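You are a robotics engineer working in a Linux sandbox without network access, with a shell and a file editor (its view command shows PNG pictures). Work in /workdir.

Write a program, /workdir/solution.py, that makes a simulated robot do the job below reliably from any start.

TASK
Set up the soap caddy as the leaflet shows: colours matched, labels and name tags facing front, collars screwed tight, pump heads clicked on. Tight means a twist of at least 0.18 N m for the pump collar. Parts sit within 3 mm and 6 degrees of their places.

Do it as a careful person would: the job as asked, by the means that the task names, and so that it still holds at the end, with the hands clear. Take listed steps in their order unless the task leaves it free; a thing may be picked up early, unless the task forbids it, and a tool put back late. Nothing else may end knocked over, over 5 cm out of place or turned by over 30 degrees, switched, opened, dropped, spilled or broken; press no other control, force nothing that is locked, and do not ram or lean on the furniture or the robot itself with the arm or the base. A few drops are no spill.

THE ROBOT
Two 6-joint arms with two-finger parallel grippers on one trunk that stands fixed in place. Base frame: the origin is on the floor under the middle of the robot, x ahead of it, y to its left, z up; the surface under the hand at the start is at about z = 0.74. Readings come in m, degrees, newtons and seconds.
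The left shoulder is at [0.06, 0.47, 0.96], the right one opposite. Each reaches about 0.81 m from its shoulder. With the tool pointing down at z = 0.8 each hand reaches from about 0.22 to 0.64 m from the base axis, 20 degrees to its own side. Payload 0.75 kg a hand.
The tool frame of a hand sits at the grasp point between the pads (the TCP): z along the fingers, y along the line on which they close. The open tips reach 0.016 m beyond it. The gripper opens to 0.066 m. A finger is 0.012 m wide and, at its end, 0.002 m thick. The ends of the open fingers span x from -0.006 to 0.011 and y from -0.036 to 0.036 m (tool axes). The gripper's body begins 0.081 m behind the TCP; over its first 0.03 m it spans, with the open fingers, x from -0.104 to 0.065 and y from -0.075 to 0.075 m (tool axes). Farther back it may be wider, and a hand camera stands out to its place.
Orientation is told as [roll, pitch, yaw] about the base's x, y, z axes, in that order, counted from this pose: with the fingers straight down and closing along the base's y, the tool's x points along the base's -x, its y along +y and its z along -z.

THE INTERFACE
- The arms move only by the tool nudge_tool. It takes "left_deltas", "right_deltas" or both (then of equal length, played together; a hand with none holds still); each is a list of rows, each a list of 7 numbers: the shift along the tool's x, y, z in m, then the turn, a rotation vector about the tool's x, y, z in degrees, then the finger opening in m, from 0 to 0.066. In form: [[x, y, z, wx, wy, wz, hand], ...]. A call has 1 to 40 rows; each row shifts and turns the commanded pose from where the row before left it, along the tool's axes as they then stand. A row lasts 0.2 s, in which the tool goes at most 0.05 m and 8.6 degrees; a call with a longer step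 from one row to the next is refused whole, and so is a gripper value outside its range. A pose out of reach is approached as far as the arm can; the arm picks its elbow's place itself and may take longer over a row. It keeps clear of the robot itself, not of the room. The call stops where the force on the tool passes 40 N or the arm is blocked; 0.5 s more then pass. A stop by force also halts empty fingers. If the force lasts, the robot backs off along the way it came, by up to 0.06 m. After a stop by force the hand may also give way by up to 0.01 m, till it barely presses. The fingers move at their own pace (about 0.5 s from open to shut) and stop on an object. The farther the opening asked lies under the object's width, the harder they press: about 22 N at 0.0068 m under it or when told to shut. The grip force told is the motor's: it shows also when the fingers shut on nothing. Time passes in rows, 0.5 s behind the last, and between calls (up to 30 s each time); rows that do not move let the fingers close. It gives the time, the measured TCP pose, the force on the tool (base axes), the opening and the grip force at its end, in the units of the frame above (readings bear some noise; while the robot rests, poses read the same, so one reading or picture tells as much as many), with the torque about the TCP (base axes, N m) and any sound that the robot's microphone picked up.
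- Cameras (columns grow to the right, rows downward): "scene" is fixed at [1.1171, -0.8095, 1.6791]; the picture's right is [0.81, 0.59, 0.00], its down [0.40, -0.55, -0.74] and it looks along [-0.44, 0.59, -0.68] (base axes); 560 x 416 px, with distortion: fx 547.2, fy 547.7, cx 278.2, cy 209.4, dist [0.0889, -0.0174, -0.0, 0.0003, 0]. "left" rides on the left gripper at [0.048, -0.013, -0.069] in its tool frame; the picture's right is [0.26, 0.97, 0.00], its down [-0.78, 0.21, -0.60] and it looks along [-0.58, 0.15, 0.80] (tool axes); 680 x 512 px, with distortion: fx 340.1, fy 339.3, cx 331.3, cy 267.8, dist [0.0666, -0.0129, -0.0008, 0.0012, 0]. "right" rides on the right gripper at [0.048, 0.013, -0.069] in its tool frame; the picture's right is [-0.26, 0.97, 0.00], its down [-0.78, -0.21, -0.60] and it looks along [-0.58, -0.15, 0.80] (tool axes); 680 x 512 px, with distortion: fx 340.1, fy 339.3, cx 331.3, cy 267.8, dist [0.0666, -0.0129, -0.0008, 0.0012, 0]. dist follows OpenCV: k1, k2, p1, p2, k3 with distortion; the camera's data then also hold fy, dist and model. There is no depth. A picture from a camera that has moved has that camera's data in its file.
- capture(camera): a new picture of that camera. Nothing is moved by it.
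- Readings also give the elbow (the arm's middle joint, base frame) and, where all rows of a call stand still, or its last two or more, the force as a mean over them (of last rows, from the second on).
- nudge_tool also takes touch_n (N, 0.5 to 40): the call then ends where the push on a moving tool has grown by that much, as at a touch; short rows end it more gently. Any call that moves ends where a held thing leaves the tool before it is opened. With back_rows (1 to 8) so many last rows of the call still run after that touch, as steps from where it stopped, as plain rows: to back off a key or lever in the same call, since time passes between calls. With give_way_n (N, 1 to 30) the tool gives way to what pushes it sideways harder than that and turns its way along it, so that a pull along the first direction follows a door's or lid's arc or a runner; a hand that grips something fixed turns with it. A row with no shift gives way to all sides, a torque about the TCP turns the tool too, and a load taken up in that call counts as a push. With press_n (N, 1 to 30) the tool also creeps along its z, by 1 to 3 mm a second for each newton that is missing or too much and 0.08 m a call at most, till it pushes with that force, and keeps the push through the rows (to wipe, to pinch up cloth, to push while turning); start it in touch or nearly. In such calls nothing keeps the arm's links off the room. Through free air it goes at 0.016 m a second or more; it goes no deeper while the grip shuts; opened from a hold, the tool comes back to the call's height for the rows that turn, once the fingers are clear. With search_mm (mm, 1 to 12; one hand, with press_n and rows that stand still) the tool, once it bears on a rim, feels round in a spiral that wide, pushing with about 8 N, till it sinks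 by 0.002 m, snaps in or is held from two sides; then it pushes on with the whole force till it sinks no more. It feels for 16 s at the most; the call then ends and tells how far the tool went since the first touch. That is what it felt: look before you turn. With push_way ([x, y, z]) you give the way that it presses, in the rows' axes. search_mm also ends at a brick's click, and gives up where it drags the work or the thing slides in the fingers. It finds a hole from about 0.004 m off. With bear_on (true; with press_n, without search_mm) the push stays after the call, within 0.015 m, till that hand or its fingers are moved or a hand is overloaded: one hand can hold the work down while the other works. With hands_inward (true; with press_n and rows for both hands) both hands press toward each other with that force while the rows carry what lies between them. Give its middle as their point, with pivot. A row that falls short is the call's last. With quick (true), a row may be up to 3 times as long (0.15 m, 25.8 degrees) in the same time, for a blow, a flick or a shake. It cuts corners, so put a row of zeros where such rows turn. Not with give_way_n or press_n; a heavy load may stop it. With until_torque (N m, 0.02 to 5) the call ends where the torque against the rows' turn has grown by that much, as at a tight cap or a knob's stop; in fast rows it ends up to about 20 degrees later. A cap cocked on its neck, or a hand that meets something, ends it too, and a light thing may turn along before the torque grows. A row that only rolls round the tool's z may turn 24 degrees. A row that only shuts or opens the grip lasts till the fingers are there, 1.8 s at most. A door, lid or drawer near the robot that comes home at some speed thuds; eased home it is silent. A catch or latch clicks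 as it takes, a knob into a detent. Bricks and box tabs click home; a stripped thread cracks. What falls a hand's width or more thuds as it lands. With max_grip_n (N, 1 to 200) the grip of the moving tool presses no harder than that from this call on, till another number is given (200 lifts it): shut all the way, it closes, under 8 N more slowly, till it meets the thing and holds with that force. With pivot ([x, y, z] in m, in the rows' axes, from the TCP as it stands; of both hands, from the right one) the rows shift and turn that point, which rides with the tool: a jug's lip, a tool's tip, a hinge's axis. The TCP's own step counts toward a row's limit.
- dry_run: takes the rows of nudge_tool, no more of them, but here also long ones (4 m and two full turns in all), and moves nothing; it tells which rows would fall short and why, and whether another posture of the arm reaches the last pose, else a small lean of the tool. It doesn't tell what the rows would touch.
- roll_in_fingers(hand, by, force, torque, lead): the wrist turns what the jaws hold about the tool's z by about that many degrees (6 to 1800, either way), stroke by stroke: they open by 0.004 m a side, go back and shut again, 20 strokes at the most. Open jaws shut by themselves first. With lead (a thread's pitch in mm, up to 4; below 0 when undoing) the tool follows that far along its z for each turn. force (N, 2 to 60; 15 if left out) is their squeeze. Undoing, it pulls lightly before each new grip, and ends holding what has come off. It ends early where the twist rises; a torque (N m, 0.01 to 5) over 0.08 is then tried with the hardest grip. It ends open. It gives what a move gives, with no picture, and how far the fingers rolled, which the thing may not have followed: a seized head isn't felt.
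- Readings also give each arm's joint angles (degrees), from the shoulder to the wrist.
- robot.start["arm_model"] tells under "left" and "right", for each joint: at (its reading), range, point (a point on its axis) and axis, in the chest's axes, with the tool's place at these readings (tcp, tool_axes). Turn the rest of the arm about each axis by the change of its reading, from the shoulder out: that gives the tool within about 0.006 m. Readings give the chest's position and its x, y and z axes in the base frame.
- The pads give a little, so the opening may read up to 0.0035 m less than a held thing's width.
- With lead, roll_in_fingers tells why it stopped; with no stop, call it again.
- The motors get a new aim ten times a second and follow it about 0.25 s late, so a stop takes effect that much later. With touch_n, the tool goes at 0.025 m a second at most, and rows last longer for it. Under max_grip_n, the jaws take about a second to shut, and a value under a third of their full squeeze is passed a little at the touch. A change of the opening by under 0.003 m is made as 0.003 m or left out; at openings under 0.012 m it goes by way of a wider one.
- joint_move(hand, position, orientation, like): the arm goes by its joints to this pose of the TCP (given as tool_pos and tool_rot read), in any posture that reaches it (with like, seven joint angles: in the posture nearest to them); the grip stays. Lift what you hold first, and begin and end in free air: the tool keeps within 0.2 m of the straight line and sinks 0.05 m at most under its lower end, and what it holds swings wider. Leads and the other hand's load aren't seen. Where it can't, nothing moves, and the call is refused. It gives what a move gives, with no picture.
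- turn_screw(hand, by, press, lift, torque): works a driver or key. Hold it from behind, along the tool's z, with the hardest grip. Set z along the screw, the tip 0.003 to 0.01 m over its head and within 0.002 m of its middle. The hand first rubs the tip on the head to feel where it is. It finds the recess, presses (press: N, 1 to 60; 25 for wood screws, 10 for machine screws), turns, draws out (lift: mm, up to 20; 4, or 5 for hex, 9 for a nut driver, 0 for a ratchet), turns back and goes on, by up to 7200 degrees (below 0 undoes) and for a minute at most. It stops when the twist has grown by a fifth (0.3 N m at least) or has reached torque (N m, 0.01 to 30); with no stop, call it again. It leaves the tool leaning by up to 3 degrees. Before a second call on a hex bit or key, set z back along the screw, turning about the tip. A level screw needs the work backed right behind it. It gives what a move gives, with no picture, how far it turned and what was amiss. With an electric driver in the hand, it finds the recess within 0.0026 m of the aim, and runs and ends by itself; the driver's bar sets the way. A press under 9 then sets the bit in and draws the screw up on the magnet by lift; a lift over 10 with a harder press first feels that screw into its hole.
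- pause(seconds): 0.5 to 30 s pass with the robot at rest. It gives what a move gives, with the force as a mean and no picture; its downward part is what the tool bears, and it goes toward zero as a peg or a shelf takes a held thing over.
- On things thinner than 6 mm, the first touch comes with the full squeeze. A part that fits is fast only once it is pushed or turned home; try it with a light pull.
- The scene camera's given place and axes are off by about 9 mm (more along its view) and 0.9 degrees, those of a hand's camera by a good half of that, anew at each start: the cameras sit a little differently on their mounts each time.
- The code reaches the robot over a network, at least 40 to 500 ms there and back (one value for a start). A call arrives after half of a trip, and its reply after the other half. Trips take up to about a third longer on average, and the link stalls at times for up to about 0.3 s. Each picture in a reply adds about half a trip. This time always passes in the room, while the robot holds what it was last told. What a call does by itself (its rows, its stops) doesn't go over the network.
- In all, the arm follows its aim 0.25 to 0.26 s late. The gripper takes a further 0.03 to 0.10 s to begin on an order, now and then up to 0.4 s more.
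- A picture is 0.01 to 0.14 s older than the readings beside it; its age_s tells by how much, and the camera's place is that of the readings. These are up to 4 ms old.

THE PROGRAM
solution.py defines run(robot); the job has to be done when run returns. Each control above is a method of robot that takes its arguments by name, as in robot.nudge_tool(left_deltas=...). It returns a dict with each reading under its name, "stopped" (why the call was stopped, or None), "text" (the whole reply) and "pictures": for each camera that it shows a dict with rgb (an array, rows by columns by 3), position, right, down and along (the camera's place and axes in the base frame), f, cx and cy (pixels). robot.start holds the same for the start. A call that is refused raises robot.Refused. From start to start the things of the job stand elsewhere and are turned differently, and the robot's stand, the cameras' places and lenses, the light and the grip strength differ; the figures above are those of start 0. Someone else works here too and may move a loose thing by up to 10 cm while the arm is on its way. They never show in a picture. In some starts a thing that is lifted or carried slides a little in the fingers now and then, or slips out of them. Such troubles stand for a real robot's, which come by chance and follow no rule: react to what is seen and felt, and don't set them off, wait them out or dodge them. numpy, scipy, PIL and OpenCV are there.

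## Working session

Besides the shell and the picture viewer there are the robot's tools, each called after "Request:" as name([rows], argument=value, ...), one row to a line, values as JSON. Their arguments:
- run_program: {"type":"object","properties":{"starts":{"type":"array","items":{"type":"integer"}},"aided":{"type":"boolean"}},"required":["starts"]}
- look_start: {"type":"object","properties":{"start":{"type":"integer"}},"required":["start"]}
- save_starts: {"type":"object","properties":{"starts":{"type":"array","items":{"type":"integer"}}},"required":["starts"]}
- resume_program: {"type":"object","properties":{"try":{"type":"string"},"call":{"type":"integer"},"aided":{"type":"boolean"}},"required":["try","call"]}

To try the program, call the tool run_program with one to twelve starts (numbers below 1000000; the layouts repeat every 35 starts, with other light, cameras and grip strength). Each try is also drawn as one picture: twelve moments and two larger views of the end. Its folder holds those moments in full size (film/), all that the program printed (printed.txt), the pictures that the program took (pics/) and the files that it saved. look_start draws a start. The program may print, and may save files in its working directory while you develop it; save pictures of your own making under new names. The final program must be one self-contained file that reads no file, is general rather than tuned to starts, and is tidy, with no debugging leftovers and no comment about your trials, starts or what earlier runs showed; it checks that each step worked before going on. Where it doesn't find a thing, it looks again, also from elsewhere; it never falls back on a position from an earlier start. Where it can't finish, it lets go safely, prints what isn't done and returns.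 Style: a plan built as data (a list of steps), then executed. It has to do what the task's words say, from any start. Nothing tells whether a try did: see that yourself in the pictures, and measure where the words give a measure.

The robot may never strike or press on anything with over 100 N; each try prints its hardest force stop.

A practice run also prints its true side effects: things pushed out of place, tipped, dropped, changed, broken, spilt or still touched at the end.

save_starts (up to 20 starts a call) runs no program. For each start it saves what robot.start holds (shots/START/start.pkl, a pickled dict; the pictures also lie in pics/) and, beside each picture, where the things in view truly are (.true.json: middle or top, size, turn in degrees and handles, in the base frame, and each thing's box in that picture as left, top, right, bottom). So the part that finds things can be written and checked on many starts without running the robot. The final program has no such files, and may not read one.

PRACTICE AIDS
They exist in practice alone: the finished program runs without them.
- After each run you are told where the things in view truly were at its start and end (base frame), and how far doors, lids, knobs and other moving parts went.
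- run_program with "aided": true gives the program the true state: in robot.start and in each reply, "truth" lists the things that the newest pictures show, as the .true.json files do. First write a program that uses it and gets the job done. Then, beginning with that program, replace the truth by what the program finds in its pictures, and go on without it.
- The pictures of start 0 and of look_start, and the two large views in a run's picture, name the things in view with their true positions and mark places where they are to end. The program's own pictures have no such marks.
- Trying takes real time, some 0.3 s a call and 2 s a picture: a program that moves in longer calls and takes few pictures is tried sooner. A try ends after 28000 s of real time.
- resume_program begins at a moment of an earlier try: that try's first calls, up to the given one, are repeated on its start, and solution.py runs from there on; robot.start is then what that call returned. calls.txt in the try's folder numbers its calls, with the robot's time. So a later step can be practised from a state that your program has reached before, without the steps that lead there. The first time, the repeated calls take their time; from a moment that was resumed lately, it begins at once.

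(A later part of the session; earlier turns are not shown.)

```bash
cd /workdir; cat dev/h_cell.py dev/i_find.py
```

```text
# ---------------------------------------------------------------------- the table and what is on it

PARKED = joints_for(pose((330, 0, 110), TOOL_DOWN))[0]


class Thing(Body):
    """A part of the kit. It is lost while its place is not known, and missed by pictures that should show it."""

    def __init__(self, belief, kind, local, doubt, colour=None):
        super().__init__(belief, None, local, doubt, SHAPES[kind], TONES.get(colour or kind))
        self.kind, self.colour, self.missed = kind, colour, 0
        self.lost = self.is_fast = False

    def __str__(self):
        return f"{self.colour} {self.kind}" if self.colour else self.kind


def flat(shift, turn):
    """The doubt of something that stands on a level surface."""
    return spread((shift, shift, 0.05), (0.05, 0.05, turn))


class Cell:
    """The robot, the kit, and looking at the kit."""

    def __init__(self, robot, kit):
        """kit: the pose of the world's frame in the robot's base frame, roughly."""
        self.robot, self.belief = robot, Belief()
        self.stand = Body(self.belief, None, inverse(kit), spread(0, 0))
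        self.stand.loosen(spread((14, 14, 3), (0.2, 0.2, 0.9)), kit[:3, 3])
        self.arms = {side: Arm(robot, self.belief, self.stand, side) for side in SIGN}
        for side, arm in self.arms.items():
            arm.other = self.arms["left" if side == "right" else "right"]
        self.things = [Thing(self.belief, kind, frame, spread(*doubt)) for kind, frame, doubt in FIXTURES]
        for kind, colour in LOOSE_PARTS:
            self.things.append(Thing(self.belief, kind, np.eye(4), spread(0, 0), colour))
            self.things[-1].lost = True
        self.caddy, = self.all("caddy")

    def all(self, kind, colour=None):
        return [thing for thing in self.things if thing.kind == kind and colour in (None, thing.colour)]

    def ground(self, x, y):
        """The height of the surface at a spot."""
        return TRAY_FLOOR * any((np.abs(carry(inverse(tray.frame), (x, y, 0))[:2]) < TRAY_HALF).all()
                                for tray in self.all("tray"))

    def spots(self, xs, ys):
        return [upright(x, y, self.ground(x, y)) for x in xs for y in ys]

    def shot(self, arm):
        view = View(self.robot.capture(camera=arm.side)["pictures"][arm.side])
        return Shot(view, arm.camera, [(arm.tool, 1.0), (arm.other.tool, 2.0), (arm.other.palm, 4.0)], self.things)

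    def fit(self, shot, things):
        """Fit things to a picture, first those whose places are well known, then the others one by one.
        Returns how well each that should show there matches."""
        doubts = {thing: thing.doubt_against(thing.parent) for thing in things
                  if thing.kind != "holder" and not thing.lost and shot.may_show(thing) and len(shot.outline(thing)) >= 12}
        known = [thing for thing in doubts if doubts[thing] < 1.3]
        matches = self.fit_together(shot, known, 0.6 if known and known[0].doubt_against(shot.camera) > 6 else 0.45)
        for thing in sorted(doubts, key=doubts.get):
            if thing not in matches and (doubts[thing] < 3 or shot.share_shown(thing) > 0.55):
                matches.update(self.fit_together(shot, [thing], 0.45 if doubts[thing] < 3 else 0.65))
        for thing, match in matches.items():
            if match > 0.5:
                thing.missed = 0
            elif match < 0.3 and (thing.kind, thing.colour) in LOOSE_PARTS and shot.share_shown(thing) > 0.6:
                thing.missed += 1
        return matches

    def fit_together(self, shot, things, least):
        kept, matches = self.belief.keep(), {}
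        while things:
            matches.update(settle(self.belief, shot, things))
            worst = min(matches[thing] for thing in things)
            if worst > least:
                break
            self.belief.restore(kept)
            things = [thing for thing in things if matches[thing] > min(least, worst + 0.15)]
        return matches

    def look(self, arm, things=None):
        self.last_shot = self.shot(arm)
        return self.fit(self.last_shot, self.things if things is None else things)

    def room(self, arm=None, without=(), later=()):
        """What is in an arm's way: the things, and the other arm where it is and will later be."""
        things = [thing for thing in self.things if thing not in without
                  and not any(thing.rides_on(each.tool) for each in self.arms.values())]
        if arm is None:
            return Room(things)
        balls = arm.other.balls(np.array([arm.other.joints, *later])).reshape(-1, 4)
        tips = np.r_[carry(arm.other.frame, FINGERTIP), 25]
        return Room(things, np.vstack([balls[balls[:, 3] > 7], tips]) + [0, 0, 0, 8])

    def travel(self, arm, joints, later=()):
        """Take an arm to joint angles by a clear route. The other arm makes way if it stands in that
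        route, or where the arm will be later."""
        room = self.room(arm)
        is_free = Room([], room.balls).gaps(arm.balls(np.array([joints, *later]))).min() > 0
        path = route(arm, room, joints) if is_free or arm.other.held else None
        if path is None and not arm.other.held:
            self.park(arm.other)
            path = route(arm, self.room(arm), joints)
        if path is None:
            raise Trouble(f"no clear route for the {arm.side} arm")
        arm.fly(path)

    def park(self, arm):
        path = route(arm, self.room(arm), PARKED)
        if path is None:
            raise Trouble(f"the {arm.side} arm cannot get out of the way")
        arm.fly(path)

    def viewpoint(self, arm, point, distance, rise, across=(), later=(), spare=15.0):
        """Joint angles from which an arm's camera sees a point, as near as may be to a distance and an
        angle of rise, and square to the lines in across; None if there are none. spare: how near the
        point the line of sight may pass through things."""
        grid = np.array(list(itertools.product(distance * np.array([0.8, 1, 1.25, 1.6]), range(10, 90, 11),
                                               range(0, 360, 20), range(0, 360, 45))))
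        far, up, around, roll = grid.T
        axes = Rotation.from_euler("ZYZ", np.c_[around, -90 - up, roll], degrees=True).as_matrix() @ about("x", -8)
        back = np.c_[np.cos(np.radians(around)), np.sin(np.radians(around)), np.tan(np.radians(up))]
        cameras = np.tile(np.eye(4), (len(grid), 1, 1))
        cameras[:, :3, :3], cameras[:, :3, 3] = axes, point + far[:, None] * unit(back)
        joints, costs = arm.solve(cameras @ inverse(arm.camera.local))
        costs += 6 * np.log(far / distance) ** 2 + ((up - rise) / 20) ** 2 + 0.15 * ((joints - arm.joints) ** 2).sum(1)
        costs += 5 * sum((unit(back) @ unit(line)) ** 2 for line in across)
        order = np.argsort(costs)[:np.isfinite(costs).sum()]
        room, screens = self.room(arm, later=later), self.room(arm, [thing for thing in self.things if thing.lost], later)
        for batch in np.array_split(order, len(order) // 60 + 1) if len(order) else ():
            sight = point + np.linspace(spare, far[batch] - 20, 20).T[..., None] * unit(back[batch])[:, None]
            clear = (room.gaps(arm.balls(joints[batch]), 100.0) > arm.berth + 1) & \
                (screens.gaps(np.concatenate([sight, np.zeros(sight.shape[:2] + (1,))], -1)) > 0)
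            if clear.any():
                return joints[batch[clear.argmax()]]
        return None


# ---------------------------------------------------------------------- finding things

TABLE_HEIGHT, DOUBTFUL = 740.0, 2
SCANNED_YAWS = {"caddy": range(-60, 61, 6), "bottle": range(-45, 45, 15), "tag": range(-90, 90, 15),
                "clip": range(0, 360, 15), "head": range(0, 360, 15), "collar": [0]}
LOOKOUTS = [(50, -290), (50, 290), (30, 0)] + [(x, y) for x in (180, -40) for y in (-400, -140, 140, 400)]
Print = namedtuple("Print", "x half_width heights plain_heights contrast faces")
PRINTED = {"bottle": Print(25.0, 12, (49, 88), (40, 96), 0.22, 4), "tag": Print(2.0, 15, (26, 28), (21, 33), 0.12, 2)}


class NotFound(Exception):
    """Something was searched for in vain."""


def square(half, pitch):
    """Points on a level grid about the origin."""
    line = np.arange(pitch / 2 - half, half, pitch)
    return np.stack(np.meshgrid(line, line, [0.0]), -1).reshape(-1, 3)


def scan(shot, body, centre, offsets, yaws, blur=2.0):
    """Try an upright body at offsets from a centre. Returns the best share of its outline on edges, and the pose."""
    best = (0.0, None)
    for yaw in yaws:
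        outline = shot.whole_outline(body, upright(*centre, yaw), max(body.shape.radius / 8, 4))
        if len(outline) > 5:
            pixels = shot.view.project(outline.seen + (offsets @ shot.camera.frame[:3, :3])[:, None])
            scores = outline.scores(pixels, blur) / len(outline)
            if scores.max() > best[0]:
                best = (scores.max(), upright(*(centre + offsets[scores.argmax()]), yaw))
    return best


def find_kit(picture):
    """The pose of the kit in the robot's base frame, from its two trays in the scene's picture; or None."""
    belief, view = Belief(), View(picture)
    shot = Shot(view, Body(belief, None, view.stated, spread(6, 0.6)))
    shape = Shape([[carry(frame, ring) for ring in SHAPES["tray"].solids[0]] for kind, frame, _ in FIXTURES[:2]])
    trays = Body(belief, None, np.eye(4), flat(40, 3), shape, TONES["tray"])
    trays.local = scan(shot, trays, np.array([520, 0, TABLE_HEIGHT]), square(260, 6.5), range(-15, 16, 3))[1]
    adjust(belief, shot, [trays], (4, 3, 2, 1.4, 1))
    return trays.frame if shot.outline(trays).match() > 0.4 else None


def print_contrast(shot, thing, frame):
    """How much brighter the front face is where its print belongs than where it is plain; 0 if not in view."""
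    x, half, *strips, _, _ = PRINTED[thing.kind]
    frame = inverse(shot.camera.frame) @ frame
    points = carry(frame, [[(x, y, z) for y in np.linspace(-half, half, 15) for z in heights] for heights in strips])
    pixels = shot.view.project(points)
    clear = (shot.view.shows(pixels) & unscreened(points.reshape(-1, 3), shot.screens(thing)).reshape(2, -1)).all(0)
    if clear.mean() < 0.5 or unit(points[0, 0]) @ frame[:3, 0] > -0.2:
        return 0.0
    return np.subtract(*sample(shot.view.tones, pixels)[:, clear, 0].mean(1))


class Finder(Cell):
    """Finding where things stand."""

    @property
    def missing(self):
        return [thing for thing in self.things if thing.lost and thing.kind != "holder"]

    def nearest_arm(self, point):
        """The arm to look at a point with: a free one if there is one."""
        return min(self.arms.values(), key=lambda arm: size(arm.shoulder.frame[:3, 3] - point) + 1e3 * bool(arm.held))

    def locate(self, thing):
        """Look at a thing from one side after another, ever less sure of its place; then search for it."""
        middle, sights = carry(thing.frame, thing.shape.middle), []
        arm = self.nearest_arm(middle)
        for attempt, arm in enumerate((arm, arm, arm.other)):
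            joints = self.viewpoint(arm, middle, 130 + thing.shape.radius, 60, sights[-1:], spare=thing.shape.radius)
            if joints is not None and not arm.held:
                arm.opening = OPEN
                self.travel(arm, joints)
                if self.look(arm).get(thing, 0) > 0.6:
                    return
                sights.append(middle - arm.camera.frame[:3, 3])
                thing.loosen(flat(3 * (attempt + 1), 4 * (attempt + 1)))
        thing.lost, thing.missed = True, 0
        self.find_lost(middle[:2])

    def review(self):
        """Make sure of the things that pictures have cast doubt on."""
        for thing in self.things:
            if thing.missed >= DOUBTFUL and not thing.lost and not any(arm.held is thing for arm in self.arms.values()):
                print('   review', thing)
                self.locate(thing)
        self.find_lost()

    def find_lost(self, near=None):
        """Search the table, from a spot on if one is given, till nothing is missing."""
        spots = LOOKOUTS if near is None else [near] + sorted(LOOKOUTS, key=lambda spot: size(spot - near))
        for spot in spots:
            if self.missing:
                self.survey(spot)
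        if self.missing:
            raise NotFound("not found: " + ", ".join(map(str, self.missing)))

    def survey(self, spot):
        """Look at a spot of the table from several sides, and seek the lost things in these pictures."""
        point, shots = np.r_[spot, 15.0], []
        arm = self.nearest_arm(point)
        try:
            for distance, rise, across in ((330, 70, []), (260, 55, [(0, 1, 0)]), (260, 60, [(1, 0, 0)])):
                joints = self.viewpoint(arm, point, distance, rise, across, spare=140)
                if joints is not None:
                    arm.opening = 0.0 if arm.held else OPEN
                    self.travel(arm, joints)
                    self.look(arm)
                    shots.append(self.last_shot.frozen())
            absent = set()
            for thing in self.missing:
                if str(thing) not in absent and not self.seek(thing, point, shots):
                    absent.add(str(thing))
            dbg_survey(self, shots)
        finally:
            if shots:
                self.belief.drop_from(shots[0].camera)

    def seek(self, thing, point, shots):
        """Scan pictures for a thing about a point, and test the likeliest poses in all of them."""
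        room = self.room(without=self.missing + self.all("tray") + self.all("holder"))
        kept, best = self.belief.keep(), (0.6, None)
        for shot in shots:
            hits = []
            for centre in point + square(180, 90):
                centre[2], offsets = self.ground(*centre[:2]), square(45, 3)
                offsets = offsets[room.gaps(np.c_[centre + offsets + 12 * UP, np.full(len(offsets), 8)][:, None]) > 0]
                if len(offsets) and (centre - shot.camera.frame[:3, 3]) @ shot.camera.frame[:3, 2] > 120:
                    hits.append(scan(shot, thing, centre, offsets, SCANNED_YAWS[thing.kind]))
            for score, frame in sorted(hits, key=lambda hit: -hit[0])[:4]:
                if score > 0.2:
                    match = self.test(thing, frame, shots)
                    print('      hit', thing, round(score, 2), round(match, 2), thing.frame[:3, 3], round(yaw_of(thing.frame)))
                    if match > best[0]:
                        best = (match, self.belief.keep())
                    self.belief.restore(kept)
            if best[0] > 0.75:
                break
        if best[1]:
            self.belief.restore(best[1])
            thing.loosen(flat(1.5, 2))
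            if thing.kind in PRINTED:
                self.face_front(thing, shots)
        return not thing.lost

    def test(self, thing, frame, shots):
        """Put a thing at a pose, fit it to the pictures that show it, and tell how well they bear it out."""
        frame[2, 3] = self.ground(*frame[:2, 3])
        thing.put(None, frame, flat(3, 6))
        thing.lost = False
        shots = [shot for shot in shots if shot.may_show(thing) and shot.share_shown(thing) > 0.5]
        for shot in shots:
            self.fit_together(shot, [thing], 0.0)
        outlines = [shot.outline(thing) for shot in shots]
        return sum(outline.match() * len(outline) for outline in outlines) / (sum(map(len, outlines)) + 8)

    def face_front(self, thing, shots):
        """Of a thing's like faces, make that one its front which has the print."""
        mark = PRINTED[thing.kind]
        frames = [thing.local @ upright(0, 0, 0, 360 * k / mark.faces) for k in range(mark.faces)]
        contrasts = [max(print_contrast(shot, thing, frame) for shot in shots) for frame in frames]
        print('      print', thing, np.array(contrasts))
        if max(contrasts) > contrasts[0] + mark.contrast:
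            thing.local = frames[np.argmax(contrasts)]
```

```bash
cd /workdir; cat dev/j_holds.py dev/e_parts.py
```

```text
# ---------------------------------------------------------------------- choosing an arm and a hold

ALL_ROUND = range(0, 360, 15)
GRIPS = {
    "pocket": [((0, y, CADDY_TOP), ALL_ROUND, 0.0, 19, 0) for y in (-7, 0, 7)],
    "head top": [((0, 0, 21), ALL_ROUND, 0.0, -1, 0)],
    "tag": [((0, 0, 30), (0, 180), 44.0, 4, 0), ((0, 0, 30), (90, 270), 4.2, 4, 0)],
    "bottle": [((0, 0, 112.5), ALL_ROUND, 23.4, 3, 0)],
    "pump": [((0, 0, 122), ALL_ROUND, 13.2, 4, 0)],
    "collar": [((0, 0, 9), ALL_ROUND, 31.0, 4, 0)],
    "clip": [((0, 0, 8), (0, 180), 21.8, 3, 0), ((-1.5, 0, 8), (32, 135, 148, 160, 200, 212, 225, 328), 25.5, 4, 3)],
    "head": [((0, 0, 9), [a + b for a in (0, 180) for b in range(-45, 46, 15)], 23.6, 4, 0)],
}
HOVER, APPROACH, RELAY_COST, PASS_COST = 35.0, 60.0, 2.0, 3.5
STROKE_STEP, STROKE_OPENING, CADDY_GYRATION = 5, 42.0, 68.0
Hold = namedtuple("Hold", "tool point width opening cost")
Leg = namedtuple("Leg", "arm hold site cost passes", defaults=((),))


class Site(namedtuple("Site", "base seat way")):
    """A thing's pose on a base (or in the world), and the straight way by which it leaves, in its own axes."""

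    @property
    def frame(self):
        return self.base.frame @ self.seat if self.base else self.seat


def hold_at(point, axes, width, depth, cost):
    """A hold in a thing's frame: the point between the pads lies at a depth behind the fingers' tips."""
    return Hold(pose(point - axes @ (FINGERTIP - depth * UP), axes), np.array(point), width,
                min(width + 18, 60) if width else 0, cost)


HOLDS = {kind: [hold_at(point, leaning(lean, azimuth, camera_up), width, depth, cost + (lean / 60) ** 2)
                for point, azimuths, width, depth, cost in grips
                for azimuth, lean, camera_up in itertools.product(azimuths, range(0, 73, 6), (False, True))]
         for kind, grips in GRIPS.items()}
PASSING_HOLDS = [hold_at((0, 0, 18) - axes[:, 2] * (0, 14, 10), axes, 4.2, 4, 0)
                 for axes in (leaning(lean, 90, False) for lean in range(90, 271, 30))]


def hold_costs(arm, room, holds, sites, checked=True):
    """What it costs an arm to have a thing at each site with each hold; endless where it can't."""
    stops = np.array([[site.frame, site.frame @ pose(site.way), raised(site.frame, HOVER)] for site in sites])
    joints, costs = arm.solve(stops[:, None] @ np.array([hold.tool for hold in holds])[:, None])
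    twist = np.ptp(joints, axis=2).max(-1)
    costs = np.where(twist < 1.2, costs.max(-1) + 0.5 * twist ** 2, np.inf) + [hold.cost for hold in holds]
    openings = np.array([hold.opening for hold in holds])
    for opening in set(openings) if checked else ():
        pairs = np.argwhere(np.isfinite(costs) & (openings == opening))
        for batch in np.array_split(pairs, len(pairs) // 500 + 1) if len(pairs) else ():
            gaps = room.gaps(arm.balls(joints[tuple(batch.T)][:, :2].reshape(-1, 6), opening), enough=1.0)
            costs[tuple(batch[gaps.reshape(-1, 2).min(1) < 0].T)] = np.inf
    return costs


def usable(holds, costs, most):
    """The holds that can be used and their costs; of those that differ in azimuth alone, the cheapest few."""
    counts, picks = Counter(), []
    for k in np.argsort(costs)[:np.isfinite(costs).sum()]:
        sort = (holds[k].width, *holds[k].tool[2, :3].round(2))
        counts[sort] += 1
        picks += [k] * (counts[sort] <= most)
    return [holds[k] for k in picks], costs[picks]


def best_legs(choices, room, sites, checked=True):
    """For each site the cheapest leg, out of choices of an arm, its holds and what they cost elsewhere."""
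    legs = [Leg(None, None, site, np.inf) for site in sites]
    for arm, holds, elsewhere in choices:
        if holds:
            for k, costs in enumerate(hold_costs(arm, room, holds, sites, checked) + elsewhere):
                if costs.min() < legs[k].cost:
                    legs[k] = Leg(arm, holds[costs.argmin()], sites[k], costs.min())
    return legs


def plan_carry(arms, room, holds, source, goals, rests):
    """The first leg of the best way from the source to one of the goals, directly or by one of the rests
    where the thing can be put down and taken anew. Its cost is endless if there is no way."""
    fetch = [(arm, holds, hold_costs(arm, room, holds, [source])[0]) for arm in arms]
    direct = best_legs([(arm, *usable(holds, costs, 24)) for arm, _, costs in fetch], room, goals)
    best = min(direct, key=lambda leg: leg.cost)
    if best.cost < RELAY_COST + 2:
        return best
    fetch = [(arm, *usable(holds, costs, 2)) for arm, _, costs in fetch]
    bring = [(arm, *usable(holds, hold_costs(arm, room, holds, goals[:1])[0], 2)) for arm in arms]
    rests = rests()
    hopes = [sum(leg.cost for leg in legs) + RELAY_COST
             for legs in zip(best_legs(fetch, room, rests, False), best_legs(bring, room, rests, False))] if rests else []
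    order = [k for k in np.argsort(hopes) if np.isfinite(hopes[k])]
    while order and hopes[order[0]] < best.cost - 0.3:
        sites, order = [rests[k] for k in order[:60]], order[60:]
        for first, second in zip(best_legs(fetch, room, sites), best_legs(bring, room, sites)):
            if first.cost + second.cost + RELAY_COST < best.cost:
                best = first._replace(cost=first.cost + second.cost + RELAY_COST)
    return best


def easiest(arms, room, kind, site):
    return best_legs([(arm, HOLDS[kind], 0) for arm in arms], room, [site])[0]


def plan_passes(first, last):
    """The leg on which a tag goes from one leg's arm and hold to another's, from hand to hand in the air."""
    if not (first.arm and last.arm):
        return Leg(None, None, last.site, np.inf)

    def crowding(holds):
        ways = np.array([hold.tool[:3, 2] for hold in (first.hold, *holds, last.hold)])
        return (ways[1:] * ways[:-1]).sum(1).max()

    others = min(itertools.product(PASSING_HOLDS, repeat=1 if first.arm is last.arm else 2), key=crowding)
    return Leg(first.arm, first.hold, last.site, first.cost + last.cost + PASS_COST, (*others, last.hold))


def plan_meeting(giver, room, hold):
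    """The joint angles at which an arm best offers what it has, for the other arm to take with a hold; or None."""
    taker, chance, count = giver.other, np.random.default_rng(0), 6000
    middle = (giver.shoulder.frame[1, 3] + taker.shoulder.frame[1, 3]) / 2
    frames = np.tile(np.eye(4), (count, 1, 1))
    frames[:, :3, :3] = Rotation.from_quat(chance.normal(size=(count, 4))).as_matrix()
    frames[:, :3, 3] = chance.uniform((-30, middle - 60, 130), (60, middle + 60, 230), (count, 3))
    (giving, costs), (taking, more) = [
        arm.solve(frames[:, None] @ np.array([tool, tool @ pose(-APPROACH * UP)]))
        for arm, tool in ((giver, inverse(giver.held.local)), (taker, hold.tool))]
    costs = costs.max(1) + more.max(1) + 0.05 * ((giving[:, 0] - giver.joints) ** 2).sum(1)
    costs += 2 * (np.ptp(giving, axis=1).max(1) + np.ptp(taking, axis=1).max(1))
    for k in np.argsort(costs)[:np.isfinite(costs).sum()]:
        hands = giver.balls(giving[k], giver.hold.opening), taker.balls(taking[k], hold.opening)
        if room.gaps(np.array(hands)).min() > 20 and Room([], hands[0][0]).gaps(hands[1]).min() > 0:
            return giving[k, 0]
    return None


def free_spots(room, kind, frames):
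    """Sites at those of the frames where a thing stands free, however it is turned."""
    reach = np.linalg.norm(SHAPES[kind].start[:, :2], axis=1).max()
    skin = np.vstack([circle(radius, z)[::2] for radius in (reach, reach / 2, 0)
                      for z in np.arange(9, SHAPES[kind].start[:, 2].max() + 25, 14)])
    gaps = room.gaps(np.array([np.c_[carry(frame, skin), np.full(len(skin), 8.5)] for frame in frames]))
    return [Site(None, frame @ upright(0, 0, 0, yaw), 25 * UP) for frame, gap in zip(frames, gaps) if gap > 0
            for yaw in range(0, 360, 30)]


def plan_stroke(arms, room, centre):
    """The arm and the tool poses, STROKE_STEP apart, for the longest easy clockwise turn of a collar."""
    best, count = (0, None, None), 360 // STROKE_STEP
    for arm, lean, camera_up in itertools.product(arms, range(0, 61, 6), (False, True)):
        tools = np.array([pose(centre + 8 * UP - axes @ (FINGERTIP - 4 * UP), axes) for axes in (
            leaning(lean, -STROKE_STEP * k, camera_up) for k in range(count))])
        joints, costs = arm.solve(tools)
        costs = np.maximum(costs, arm.solve(raised(tools, HOVER))[1])
        able = np.isfinite(costs)
        if able.any():
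            costs[able] += np.where(room.gaps(arm.balls(joints[able], STROKE_OPENING), enough=2.0) > 0, 0, np.inf)
        costs[np.abs(joints - np.roll(joints, 1, axis=0)).max(1) > 0.3] = np.inf
        for first in np.flatnonzero(np.isfinite(costs)):
            span = (first + np.arange(count // 2 + 1)) % count
            span = span[np.isfinite(costs[span].cumsum())]
            worth = (len(span) - 1) / (1 + 0.5 * costs[span].mean() + (lean / 60) ** 2)
            if worth > best[0]:
                best = (worth, arm, pose(-centre) @ tools[span])
    return best[1:]


def pocket_holds():
    """The holds in which shut fingers fit into a pocket, each with how far they may go from there toward
    its walls at -x and -y, and toward those at +x and +y."""
    blades = np.vstack([np.linspace(*solid, 60).reshape(-1, 3) for solid in fingers(0, [BLADE]).solids])
    holds = []
    for hold in HOLDS["pocket"]:
        inside = carry(hold.tool, blades)
        inside = inside[inside[:, 2] < CADDY_TOP, :2]
        if np.abs(inside).max() < POCKET_HALF - 2.5 and tilt_of(hold.tool) > 131:
            holds.append((hold, -POCKET_HALF - inside.min(0), POCKET_HALF - inside.max(0)))
    return holds


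def pulls_toward(caddy, target):
    """Pulls at the caddy's pockets: how far off the target each leaves it, the pocket and the pull in the
    caddy's axes, the walls that the fingers bear on, and the caddy's pose after it."""
    wanted = step_between(np.eye(4), inverse(caddy.frame) @ target)[[0, 1, 5]] * [1, 1, CADDY_GYRATION]
    for pocket in np.array([(POCKET_X, y) for y in (-PITCH, 0, PITCH)]):
        walls = np.zeros(2)
        for _ in range(3):
            x, y = pocket + POCKET_HALF * walls
            effect = np.linalg.pinv([[1, 0, -y / CADDY_GYRATION], [0, 1, x / CADDY_GYRATION]])
            pull = np.linalg.lstsq(effect, wanted, rcond=None)[0]
            walls = np.sign(pull) * (np.abs(unit(pull)) > 0.4)
        for share in (1, 0.75, 0.55, 0.4, 0.25):
            step = share * effect @ pull
            end = caddy.frame @ upright(*step[:2], 0, np.degrees(step[2] / CADDY_GYRATION))
            if abs(step[2]) < 0.35 * CADDY_GYRATION:
                yield size(wanted - step), pocket, share * pull, walls, upright(*end[:2, 3], 0, yaw_of(end))


def plan_pull(arms, room, caddy, target):
    """The best pull of the caddy toward a pose: its leg, the fingers' way to the pocket's wall, the pull
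    from there, and the caddy's pose after it."""
    rim = skin_of("caddy", np.eye(4), 4.0)
    rim, holds, best = rim[np.abs(rim[:, 2] - 8) < 2], pocket_holds(), (np.inf,)

    def clearance(frame):
        return room.gaps(np.c_[carry(frame, rim), np.zeros(len(rim))][None])[0]

    for left_over, pocket, pull, walls, end in sorted(pulls_toward(caddy, target), key=lambda option: option[0]):
        if left_over < best[0] and clearance(end) > min(2, clearance(caddy.frame)):
            site = Site(caddy, upright(*pocket, 0), np.r_[pull + 12 * walls, 0])
            leg = best_legs([(arm, [hold for hold, _, _ in holds], 0) for arm in arms], room, [site])[0]
            if left_over + 2 * leg.cost < best[0]:
                slack = next(np.where(walls > 0, high, low) * abs(walls) for hold, low, high in holds if hold is leg.hold)
                best = (left_over + 2 * leg.cost, leg, np.r_[slack, 0], np.r_[pull, 0], end)
    if not np.isfinite(best[0]):
        raise Trouble("the caddy is out of reach")
    return best[1:]


# ---------------------------------------------------------------------- the kit

COLOURS = ("teal", "orange", "purple")
TONES = {"teal": unit([0, -1, 0.1]), "orange": unit([0, 0.8, -0.6]), "purple": unit([0, 0.3, 0.95]),
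         "caddy": unit([0, 0.75, -0.65]), "tray": unit([0, 0.75, -0.65]), "head": -BRIGHT}
PITCH, POCKET_X, POCKET_HALF, SLOT_X, CADDY_TOP = 72.0, -10.0, 25.4, 35.1, 34.0
TRAY_HALF, TRAY_FLOOR, BOTTLE_TOP = (150.0, 135.0), 4.0, 119.0
FIXTURES = [("tray", upright(50, y, 0), ((0.3, 0.3, 0.05), 0.05)) for y in (-290, 290)] + [
    ("leaflet", np.eye(4), ((2, 2, 0.05), (0.05, 0.05, 0.5))),
    ("rack", upright(-62, 290, 0), ((0.5, 0.5, 0.05), (0.05, 0.05, 0.2))),
    *[("pump", upright(-62, 290 + y, 8), ((1.5, 1.5, 0.2), (1, 1, 0))) for y in (-PITCH, 0, PITCH)]]
LOOSE_PARTS = [("caddy", None), *itertools.product(("bottle", "tag", "clip"), COLOURS),
               *itertools.product(("head", "collar", "holder"), [None] * 3)]


def kit_shapes():
    slab = box(-45.2, 45.2, -112.2, 112.2, 0, CADDY_TOP)
    holes = [ring for y in (-PITCH, 0, PITCH) for ring in (
        rounded(POCKET_HALF, POCKET_HALF, 6.1, CADDY_TOP, POCKET_X, y),
        box(SLOT_X - 2.2, SLOT_X + 2.2, y - 22.3, y + 22.3, 0, CADDY_TOP)[1])]
    label = np.array([(25, 16.8, 92.3), (25, -16.8, 92.3), (25, -16.8, 44.8), (25, 16.8, 44.8)])
    nozzle = [circle(radius, x)[:, [2, 0, 1]] + [0, 0, z] for radius, x, z in ((5.3, 8, 16.9), (3.05, 39.5, 14.2))]
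    prong = np.array([(5.3, 10.9), (-8.4, 10.9), (-11.3, 9.8), (-7.3, 7.15), (6.5, 7.15)])
    corner = np.array([(11.6, 6), (5.3, 10.9), (6.5, 7.15)])
    sheet = [np.array([(x, 210.3, z), (x - 2, 210.3, z), (x - 2, -210.3, z), (x, -210.3, z)])
             for x, z in ((-99.5, 4.4), (-251.3, 265.1))]
    return {
        "caddy": Shape([slab], [(slab[1], 1)] + [(ring, -1) for ring in holes]),
        "tray": Shape([[rounded(*TRAY_HALF, 11.8, z) for z in (0, 9.8)]]),
        "rack": Shape([box(-17.1, 17.1, -112.2, 112.2, 114.4, 118.4)], creases=True),
        "holder": Shape([box(-4, 4, -24, 24, 0, 12)]),
        "leaflet": Shape([sheet]),
        "bottle": Shape([[rounded(25, 25, 9.5, 0), rounded(25, 25, 9.5, 97.9), circle(13, 105)],
                         turned((11.7, 103), (11.7, BOTTLE_TOP))], [(circle(9.6, BOTTLE_TOP), -1), (label, 1)]),
        "tag": Shape([box(-2, 2, -22, 22, 0, 36)], creases=True),
        "pump": Shape([turned((12.1, 111.5), (12.1, 113.1)), turned((6.6, 113.1), (6.6, 128.5)),
                       turned((3.9, 128.5), (3.9, 142), (3.1, 143)), turned((2, 70), (8, 83.4), (8, 111.5)),
                       turned((2, 0), (2, 70))], [(circle(12.1, 113.1), 0)]),
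        "collar": Shape([turned((15.8, 0), (15.8, 14.8), (15.1, 16))], [(circle(6.5, 16), 0), (circle(15.1, 16), 0)]),
        "head": Shape([turned((11.8, 0), (11.8, 16)), turned((13, 16), (13, 18.9), (11, 21)), nozzle]),
        "clip": Shape([prism(piece[::way] * [1, way], 0, 12) for piece in (prong, corner) for way in (1, -1)]
                      + [prism([(11.6, 6), (6.5, 7.15), (6.5, -7.15), (11.6, -6)], 0, 12),
                         box(10.6, 24.7, -3.6, 3.6, 0, 12)]),
    }


SHAPES = kit_shapes()


def block(half_x, half_y, low, high, radius=0.0, x=0.0, y=0.0, slope=0.0):
    """An upright block with rounded sides, as its frame, its half sizes and the sides' radius."""
    return (pose((x, y, 0), about("y", slope)) @ upright(0, 0, (low + high) / 2),
            np.array([half_x, half_y, (high - low) / 2]), radius)


def rod(radius, low, high):
    return block(radius, radius, low, high, radius)


BULK = {
    "caddy": [block(45.2, 112.2, 0, CADDY_TOP)],
    "tray": [block(150, 135, -20, TRAY_FLOOR)] + [rim for way in (1, -1) for rim in (
        block(2, 135, 0, 10, x=148 * way), block(150, 2, 0, 10, y=133 * way))],
    "holder": [block(6, 26, 0, 12)],
    "rack": [block(17.1, 112.2, 0, 118.4)],
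    "leaflet": [block(5, 213, 0, 309, x=-98, slope=-30.2)],
    "bottle": [block(25, 25, 0, 101, 6), rod(12, 101, BOTTLE_TOP)],
    "tag": [block(2.1, 22, 0, 36)],
    "pump": [rod(2, 0, 70), rod(8, 70, 111.5), rod(12.1, 111.5, 113.1), rod(6.6, 113.1, 128.5), rod(3.9, 128.5, 143)],
    "collar": [rod(15.8, 0, 16)],
    "head": [rod(13, 0, 21), block(15, 4.5, 11, 21, x=25)],
    "clip": [block(11.5, 10.9, 0, 12), block(7, 3.6, 0, 12, x=17.7)],
}
```

```bash
cd /workdir; cat dev/c_belief.py dev/d_kin.py
```

```text
# ---------------------------------------------------------------------- what is known, and how well

SCREEN_MARGINS = {"caddy": -2.0, "tray": None, "holder": None}


class Belief:
    """The bodies whose poses are estimated, and the joint covariance of their errors."""

    def __init__(self):
        self.bodies, self.doubt = [], np.zeros((0, 0))

    def add(self, body, doubt):
        body.span = slice(len(self.doubt), len(self.doubt) + len(doubt))
        self.bodies.append(body)
        self.doubt = block_diag(self.doubt, doubt)

    def drop_from(self, body):
        """Forget a body and all that were added after it."""
        self.bodies, self.doubt = self.bodies[:self.bodies.index(body)], self.doubt[:body.span.start, :body.span.start]

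    def keep(self):
        return self.doubt.copy(), [dict(vars(body)) for body in self.bodies]

    def restore(self, kept):
        self.doubt = kept[0].copy()
        for body, state in zip(self.bodies, kept[1]):
            vars(body).update(state)

    def correct(self, step):
        for body in self.bodies:
            if step[body.span].any():
                body.correct(step[body.span])

    def rewrite(self, span, rows, noise):
        """Make a part of the errors a linear mix of all of them, plus fresh noise."""
        cross = rows @ self.doubt
        self.doubt[span], self.doubt[:, span] = cross, cross.T
        self.doubt[span, span] = cross @ rows.T + noise

    def measure(self, rows, misses, noise):
        """Take in measurements that are linear in the errors."""
        cross = self.doubt @ rows.T
        gain = np.linalg.solve(rows @ cross + noise, cross.T).T
        self.correct(gain @ misses)
        self.doubt -= gain @ cross.T
        self.doubt = (self.doubt + self.doubt.T) / 2


class Body:
    """Something with an estimated pose in the frame of its parent, or of the world if it has none."""

    def __init__(self, belief, parent, local, doubt, shape=None, tone=None):
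        self.belief, self.parent, self.local, self.shape, self.tone = belief, parent, local, shape, tone
        belief.add(self, doubt)

    @property
    def frame(self):
        return self.parent.frame @ self.local if self.parent else self.local

    def correct(self, step):
        self.local = shifted(self.local, step)

    def own_rows(self):
        return np.eye(6)

    def rows(self, point):
        """How the belief's errors shift a point of this body, and turn the body, in the world's axes."""
        rows = self.parent.rows(point) if self.parent else np.zeros((6, len(self.belief.doubt)))
        axes = np.kron(np.eye(2), self.parent.frame[:3, :3]) if self.parent else np.eye(6)
        rows[:, self.span] += lever(self.frame[:3, 3], point) @ axes @ self.own_rows()
        return rows

    def rows_against(self, other, point=None):
        """The same for the motion against another body or the world, in that body's axes."""
        point = self.frame[:3, 3] if point is None else point
        if other is None:
            return self.rows(point)
        return np.kron(np.eye(2), other.frame[:3, :3].T) @ (self.rows(point) - other.rows(point))

    def doubt_against(self, other):
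        """How far, as a standard deviation, the body's outskirts may be off."""
        rows = self.rows_against(other, carry(self.frame, self.shape.middle))
        rows[3:] *= 0.6 * self.shape.radius
        return np.sqrt(np.abs(np.linalg.eigvalsh(rows @ self.belief.doubt @ rows.T)[-1]))

    def attach(self, parent):
        """Let the body ride on another from now on, where it is."""
        self.belief.rewrite(self.span, self.rows_against(parent), 0.0)
        self.parent, self.local = parent, inverse(parent.frame) @ self.frame if parent else self.frame

    def put(self, parent, local, doubt):
        """Forget what was known of the body and start again."""
        self.parent, self.local = parent, local
        self.belief.rewrite(self.span, np.zeros((6, len(self.belief.doubt))), doubt)

    def loosen(self, doubt, centre=None):
        """The body may have moved about a point of its own: the doubt is in its parent's axes."""
        arm = np.eye(6) if centre is None else lever(carry(self.local, centre), self.local[:3, 3])
        self.belief.doubt[self.span, self.span] += arm @ doubt @ arm.T

    def rides_on(self, other):
        return self.parent is not None and (self.parent is other or self.parent.rides_on(other))


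class Shot:
    """A view and the body of its camera; and the hands (with margins) and things that may hide others in it."""

    def __init__(self, view, camera, hands=(), things=()):
        self.view, self.camera, self.hands, self.things = view, camera, hands, things

    def frozen(self):
        """The same shot with its camera and the hands left where they are now, to use when the arms have moved."""
        belief = self.camera.belief
        camera = Body(belief, self.camera, np.eye(4), spread(0, 0))
        camera.attach(None)
        hands = [(Body(belief, camera, inverse(camera.frame) @ hand.frame, np.zeros((0, 0)), hand.shape), margin)
                 for hand, margin in self.hands]
        return Shot(self.view, camera, hands, self.things)

    def screens(self, body):
        """The shapes that may hide a body, with their frames as the camera has them, and their margins."""
        back = inverse(self.camera.frame)
        others = [*self.hands, *[(thing, SCREEN_MARGINS.get(thing.kind, 0.4)) for thing in self.things if not thing.lost]]
        return [(other.shape, back @ other.frame, margin) for other, margin in others
                if other is not body and margin is not None]

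    def may_show(self, body):
        middle = carry(inverse(self.camera.frame) @ body.frame, body.shape.middle)
        half_view = self.view.size / 2 / self.view.focal
        return (np.abs(middle[:2]) - 1.1 * half_view * middle[2] < 1.5 * body.shape.radius).all()

    def outline(self, body, spacing=4.0):
        return Outline(self.view, body.shape, body.tone, inverse(self.camera.frame) @ body.frame, self.screens(body), spacing)

    def whole_outline(self, body, frame, spacing=4.0):
        """The outline of a body at a pose, also where it is hidden or beyond the picture's border."""
        return Outline(self.view, body.shape, body.tone, inverse(self.camera.frame) @ frame, (), spacing, -1e4)

    def share_shown(self, body):
        return len(self.outline(body)) / max(len(self.whole_outline(body, body.frame)), 1)

    def outlines(self, bodies, spacing):
        """The outlines that show, and how the belief's errors move their bodies before the camera."""
        found = [(self.outline(body, spacing=spacing), body) for body in bodies]
        return [(outline, body.rows_against(self.camera)) for outline, body in found if len(outline) >= 4]


def pixel_modes(belief, outlines):
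    """The ways in which the belief lets outlines move, largest first: their sizes in pixels, and for one
    standard deviation of each the shifts of the pixels and the step of the belief."""
    rows = np.vstack([moves for _, moves in outlines])
    cross = belief.doubt @ rows.T
    values, vectors = np.linalg.eigh(rows @ cross)
    values, vectors = values[values > 1e-10], vectors[:, values > 1e-10]
    root = vectors * np.sqrt(values)
    shifts = [outline.flow @ root[6 * k:6 * k + 6] for k, (outline, _) in enumerate(outlines)]
    flat = np.vstack(shifts).reshape(-1, len(values))
    powers, modes = np.linalg.eigh(2 * flat.T @ flat / len(flat))
    modes = modes[:, ::-1]
    return (np.sqrt(np.abs(powers[::-1])), [shift @ modes for shift in shifts],
            cross @ (vectors / np.sqrt(values)) @ modes)


def search(belief, shot, bodies):
    """Steps of the belief that lay the bodies' outlines on the picture, from a coarse grid: the best one,
    and if the grid is wide the next best peaks too. There are none if the doubt is too small to need them."""
    outlines = shot.outlines(bodies, 9.0 if len(bodies) > 1 else 5.0)
    sizes, shifts, steps = pixel_modes(belief, outlines) if outlines else (np.zeros(0), None, None)
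    sizes = sizes[:3][sizes[:3] > 1.5]
    if not len(sizes):
        return []
    pitch = max(3.0, (np.prod(6 * sizes) / 8000) ** (1 / len(sizes)))
    axes = [np.arange(-int(3 * s / pitch), int(3 * s / pitch) + 1) * pitch / s for s in sizes]
    grid = np.stack(np.meshgrid(*axes), -1).reshape(-1, len(sizes))
    grid = grid[(grid ** 2).sum(1) < 11]
    score = sum(outline.scores(outline.pixels + np.einsum("nim,gm->gni", shift[..., :len(sizes)], grid),
                               2.0 if pitch < 5 else 3.0) for (outline, _), shift in zip(outlines, shifts))
    score, peaks = score * (1 - 0.015 * (grid ** 2).sum(1)), []
    while len(peaks) < min(len(grid) / 600, 8) and score.max() > -1:
        peaks.append(grid[score.argmax()])
        score[np.linalg.norm((grid - peaks[-1]) * sizes, axis=1) < 12] = -1
    return [steps[:, :len(sizes)] @ peak for peak in peaks]


def adjust(belief, shot, bodies, widths, start=None):
    """Correct the belief till the bodies' outlines lie on the picture's edges.

    widths: how far off an edge may be, in pixels, round by round; start: a first step to begin from.
    """
    moved = np.zeros(len(belief.doubt)) if start is None else start
    belief.correct(moved)
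    for width in widths:
        outlines = shot.outlines(bodies, 4.0 if width < 3 else 7.0)
        if not outlines:
            return
        peaks = [outline.peaks(int(2.5 * width + 2)) for outline, _ in outlines]
        rows = np.vstack([moves for _, moves in outlines])
        cross = belief.doubt @ rows.T
        prior, so_far = rows @ cross, rows @ moved
        step = np.zeros(len(rows))
        for _ in range(5):
            normals, pulls = [], []
            for (outline, _), (offsets, weights), own in zip(outlines, peaks, step.reshape(-1, 6)):
                miss = offsets - (outline.pull @ own)[:, None]
                share = weights * np.exp(-0.5 * (miss / width) ** 2)
                share /= (share.sum(1, keepdims=True) + 0.15) * 3 * width ** 2
                normals.append(outline.pull.T @ (outline.pull * share.sum(1)[:, None]))
                pulls.append(outline.pull.T @ (share * offsets).sum(1))
            normal = block_diag(*normals)
            force = np.linalg.solve(np.eye(len(rows)) + normal @ prior, np.concatenate(pulls) + normal @ so_far)
            step = prior @ force - so_far
        belief.correct(cross @ force - moved)
        moved = cross @ force
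    belief.doubt -= cross @ np.linalg.solve(2 * np.eye(len(rows)) + normal @ prior, normal @ cross.T)
    belief.doubt = (belief.doubt + belief.doubt.T) / 2


def settle(belief, shot, bodies):
    """Correct the belief by a picture of some bodies, from the start that ends best. Returns their matches."""
    kept, fits = belief.keep(), []
    for start in search(belief, shot, bodies) or [None]:
        belief.restore(kept)
        adjust(belief, shot, bodies, (2.5, 1.6, 1.2, 1) if start is None else (5, 3, 2, 1.4, 1), start)
        outlines = [shot.outline(body) for body in bodies]
        matches = [outline.match() for outline in outlines]
        fits.append((np.average(matches, weights=[len(each) + 1 for each in outlines]), matches, belief.keep()))
    _, matches, best = max(fits, key=lambda fit: fit[0])
    belief.restore(best)
    return dict(zip(bodies, matches))


# ---------------------------------------------------------------------- the arms' geometry

SIGN = {"right": 1, "left": -1}
UPPER_ARM, FOREARM, HAND = 305.94, 300.0, 199.7
ELBOW_BEND = np.radians(78.69)
JOINT_AXIS = (2, 1, 1, 0, 1, 0)
LIMITS = np.radians([[-110, -104, 2, -175, 0, -175], [110, 70, 150, 175, 126, 175]])
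LONGEST_SPAN = 600.0
TOOL_DOWN = np.diag([-1.0, 1.0, -1.0])
TOOL_IN_LINK = pose((HAND, 0, 0), about("y", 90))


def chain(joints):
    """The frames of the six links and of the tool, from the shoulder, for one set of angles or many."""
    angles = np.moveaxis(joints + np.array([0, -ELBOW_BEND, ELBOW_BEND - np.pi / 2, 0, 0, 0]), -1, 0)
    frames = [np.eye(4)]
    for angle, axis, length in zip(angles, JOINT_AXIS, (0, 0, UPPER_ARM, FOREARM, 0, 0)):
        link = np.tile(pose((length, 0, 0)), np.shape(angle) + (1, 1))
        a, b = (axis + 1) % 3, (axis + 2) % 3
        link[..., a, a] = link[..., b, b] = np.cos(angle)
        link[..., b, a], link[..., a, b] = np.sin(angle), -np.sin(angle)
        frames.append(frames[-1] @ link)
    return frames[1:] + [frames[-1] @ TOOL_IN_LINK]


def jacobian(frames):
    """How the joints shift the tool (rows 0-2) and turn it (rows 3-5)."""
    axes = np.array([frame[:3, axis] for frame, axis in zip(frames, JOINT_AXIS)])
    return np.c_[np.cross(axes, frames[6][:3, 3] - np.array([frame[:3, 3] for frame in frames[:6]])), axes].T


def joints_for(tools):
    """The joint angles for tool poses (from the shoulder), and the distances to the wrist that they ask for."""
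    wrist = tools[..., :3, 3] - HAND * tools[..., :3, 2]
    span = np.linalg.norm(wrist, axis=-1)
    reach = np.clip(span, 100, UPPER_ARM + FOREARM - 1e-3)
    waist, slope = np.arctan2(wrist[..., 1], wrist[..., 0]), np.arcsin(wrist[..., 2] / span)
    upper = slope + np.arccos((UPPER_ARM ** 2 + reach ** 2 - FOREARM ** 2) / (2 * UPPER_ARM * reach))
    lower = slope - np.arccos((FOREARM ** 2 + reach ** 2 - UPPER_ARM ** 2) / (2 * FOREARM * reach))
    along = np.stack([np.cos(waist) * np.cos(lower), np.sin(waist) * np.cos(lower), np.sin(lower)], -1)
    across = np.stack([-np.sin(waist), np.cos(waist), 0 * waist], -1)
    hand = np.stack([along, across, np.cross(along, across)], -2) @ tools[..., :3, :3] @ TOOL_IN_LINK[:3, :3].T
    shoulder = ELBOW_BEND - upper
    return np.stack([waist, shoulder, np.pi / 2 - shoulder - lower, np.arctan2(hand[..., 1, 0], -hand[..., 2, 0]),
                     np.arccos(np.clip(hand[..., 0, 0], -1, 1)), np.arctan2(hand[..., 0, 1], hand[..., 0, 2])],
                    -1), span


def strain(joints, span):
    """A cost that grows toward the joints' limits and the stretched arm, and is endless too near them."""
    room = np.degrees(np.minimum(joints - LIMITS[0], LIMITS[1] - joints)) / [8, 2.5, 5, 7, 10, 7]
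    cost = (np.maximum(3 - room, 0) ** 2).sum(-1) / 4 + np.maximum(span - 565, 0) ** 2 / 1200
    return np.where((room.min(-1) > 1) & (span < LONGEST_SPAN), cost, np.inf)


def leaning(tilt, azimuth, camera_up):
    """Tool axes with the wrist tilted away from the vertical, toward an azimuth (degrees)."""
    return about("z", azimuth - 180) @ about("y", -tilt) @ TOOL_DOWN @ about("z", 180 if camera_up else 0)


def shoulder_of(side):
    return pose((60, -470 * SIGN[side], 960))


def read_tool(side, reply):
    turn = Rotation.from_euler("xyz", reply[side + "_tool_rot"], degrees=True).as_matrix()
    return pose(1000 * np.array(reply[side + "_tool_pos"]), turn @ TOOL_DOWN)


def read_joints(side, reply):
    """Joint angles from a reply, sharpened by its finer reading of the tool's pose."""
    sign = SIGN[side]
    joints = np.radians(np.array(reply[side + "_joint angles"])[[0, 1, 3, 4, 5, 6]] * [sign, 1, 1, sign, 1, sign])
    frames = chain(joints)
    miss = step_between(frames[6], inverse(shoulder_of(side)) @ read_tool(side, reply))
    weight = np.repeat([0.012, 1.0], 3)
    rows = np.vstack([jacobian(frames) * weight[:, None], np.eye(6)])
    return joints + np.linalg.lstsq(rows, np.r_[miss * weight, np.zeros(6)], rcond=None)[0]


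class Linkage(Body):
    """An arm's end in its shoulder's frame. What is estimated are the errors of the joints' readings:
    a constant, a sine and a cosine of the angle, and a slack that changes as the joint moves."""

    SLACK = np.radians([0.03, 0.04, 0.06, 0.2, 0.25, 0.1])

    def __init__(self, belief, shoulder, joints):
        sigmas = np.r_[np.radians([1, 1, 1, 2.5, 2.5, 2.5] + [0.3] * 12), self.SLACK]
        self.joints, self.errors, self.belief, self.parent = joints, np.zeros(24), belief, shoulder
        self.update()
        belief.add(self, np.diag(sigmas ** 2))

    @staticmethod
    def terms(joints):
        return np.stack([np.ones_like(joints), np.sin(joints), np.cos(joints), np.ones_like(joints)], -2)

    def true_joints(self, joints):
        return joints + (self.terms(joints) * self.errors.reshape(4, 6)).sum(-2)

    def update(self):
        self.frames = chain(self.true_joints(self.joints))
        self.local = self.frames[6]

    def correct(self, step):
        self.errors = self.errors + step
        self.update()

    def own_rows(self):
        return (jacobian(self.frames)[:, None] * self.terms(self.joints)).reshape(6, 24)

    def moved_to(self, joints):
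        memory = np.exp(-np.degrees(np.abs(joints - self.joints)) / 3 - 0.01)
        span = slice(self.span.stop - 6, self.span.stop)
        rows = np.zeros((6, len(self.belief.doubt)))
        rows[:, span] = np.diag(memory)
        self.belief.rewrite(span, rows, np.diag((1 - memory ** 2) * self.SLACK ** 2))
        self.joints, self.errors = joints, self.errors * np.r_[np.ones(18), memory]
        self.update()


# ---------------------------------------------------------------------- the gripper and its camera

OPEN = 66.0
FINGERTIP = np.array([3.5, 0.0, 15.8])
BLADE = ((-60, 7.1, 33.6, -27.8, 24.1), (15.8, 0, 2.3, -1.4, 8.36))
KNUCKLE = ((-66, 7.9, 31, 0, 26), (-46, 5.8, 27, 0, 26), (-38, 5, 25, 0, 22.5), (-32, 4.4, 22, 0, 17))
PALM = Shape([box(-26, 20, -76, 76, -100, -66), box(-120, -20, -25, 25, -140, -92), box(20, 70, -25, 25, -110, -66),
              box(-32, 32, -32, 32, -240, -100)])


def fingers(opening, pieces=(BLADE, KNUCKLE)):
    """Both fingers in the tool's frame. A piece lists sections: z, inner and outer y, low and high x."""
    return Shape([[[(x, way * (opening / 2 + y), z)
                    for x, y in [(high, outer), (0.8 * low, outer), (low, inner), (high, inner)][::way]]
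                   for z, inner, outer, low, high in piece] for piece in pieces for way in (1, -1)])


def hand_balls(opening):
    """Balls that cover a hand and the room that it needs: x, y, z in the tool's frame, and the radius."""
    balls = [(x, y, -85, 16) for x in (-11, 4) for y in range(-60, 61, 20)]
    balls += [(55, 10, -79, 15), (55, -10, -79, 15), (35, 0, -100, 20), (-45, 0, -120, 22), (-70, 0, -125, 22),
              (-98, 0, -115, 28), (-5, 0, -112, 32), (0, 0, -145, 30), (0, 0, -175, 30)]
    for z in (14.5, 9, 3, -5, -15, -28, -43, -58):
        inner, outer, low, high = [np.interp(z, *np.array(BLADE)[:, [0, k]].T) for k in (1, 2, 3, 4)]
        radius = (outer - inner) / 2
        balls += [(x, way * (opening + inner + outer) / 2, z, radius) for way in (1, -1)
                  for x in np.linspace(low + 0.6 * radius, high - 0.6 * radius, 3)]
    balls = np.array(balls)
    balls[:, 3] += 1.0 + 0.04 * (FINGERTIP[2] - balls[:, 2])
    return balls


def fit_mount(view, stated, opening):
    """Where a hand's camera truly sits in the tool's frame, from the open fingers that it sees."""
    belief = Belief()
    blades = Body(belief, None, np.eye(4), spread(0, 0), fingers(opening, [BLADE]), -BRIGHT)
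    knuckles = Body(belief, None, np.eye(4), spread(0, 0), fingers(opening, [KNUCKLE]))
    camera = Body(belief, None, stated, spread(4, 0.35))
    shot = Shot(view, camera, [(knuckles, 3.0)])
    outline = shot.outline(blades, spacing=9.0)
    shifts = np.stack(np.meshgrid(*[np.arange(-12.0, 13)] * 3), -1).reshape(-1, 3)
    score = outline.scores(view.project(outline.seen - shifts[:, None]), 3.0) * (1 - 6e-4 * (shifts ** 2).sum(1))
    start = np.zeros(len(belief.doubt))
    start[camera.span][:3] = stated[:3, :3] @ shifts[score.argmax()]
    adjust(belief, shot, [blades], (8, 6, 4, 3, 2, 1.5, 1), start)
    return camera.frame, shot.outline(blades).match()
```

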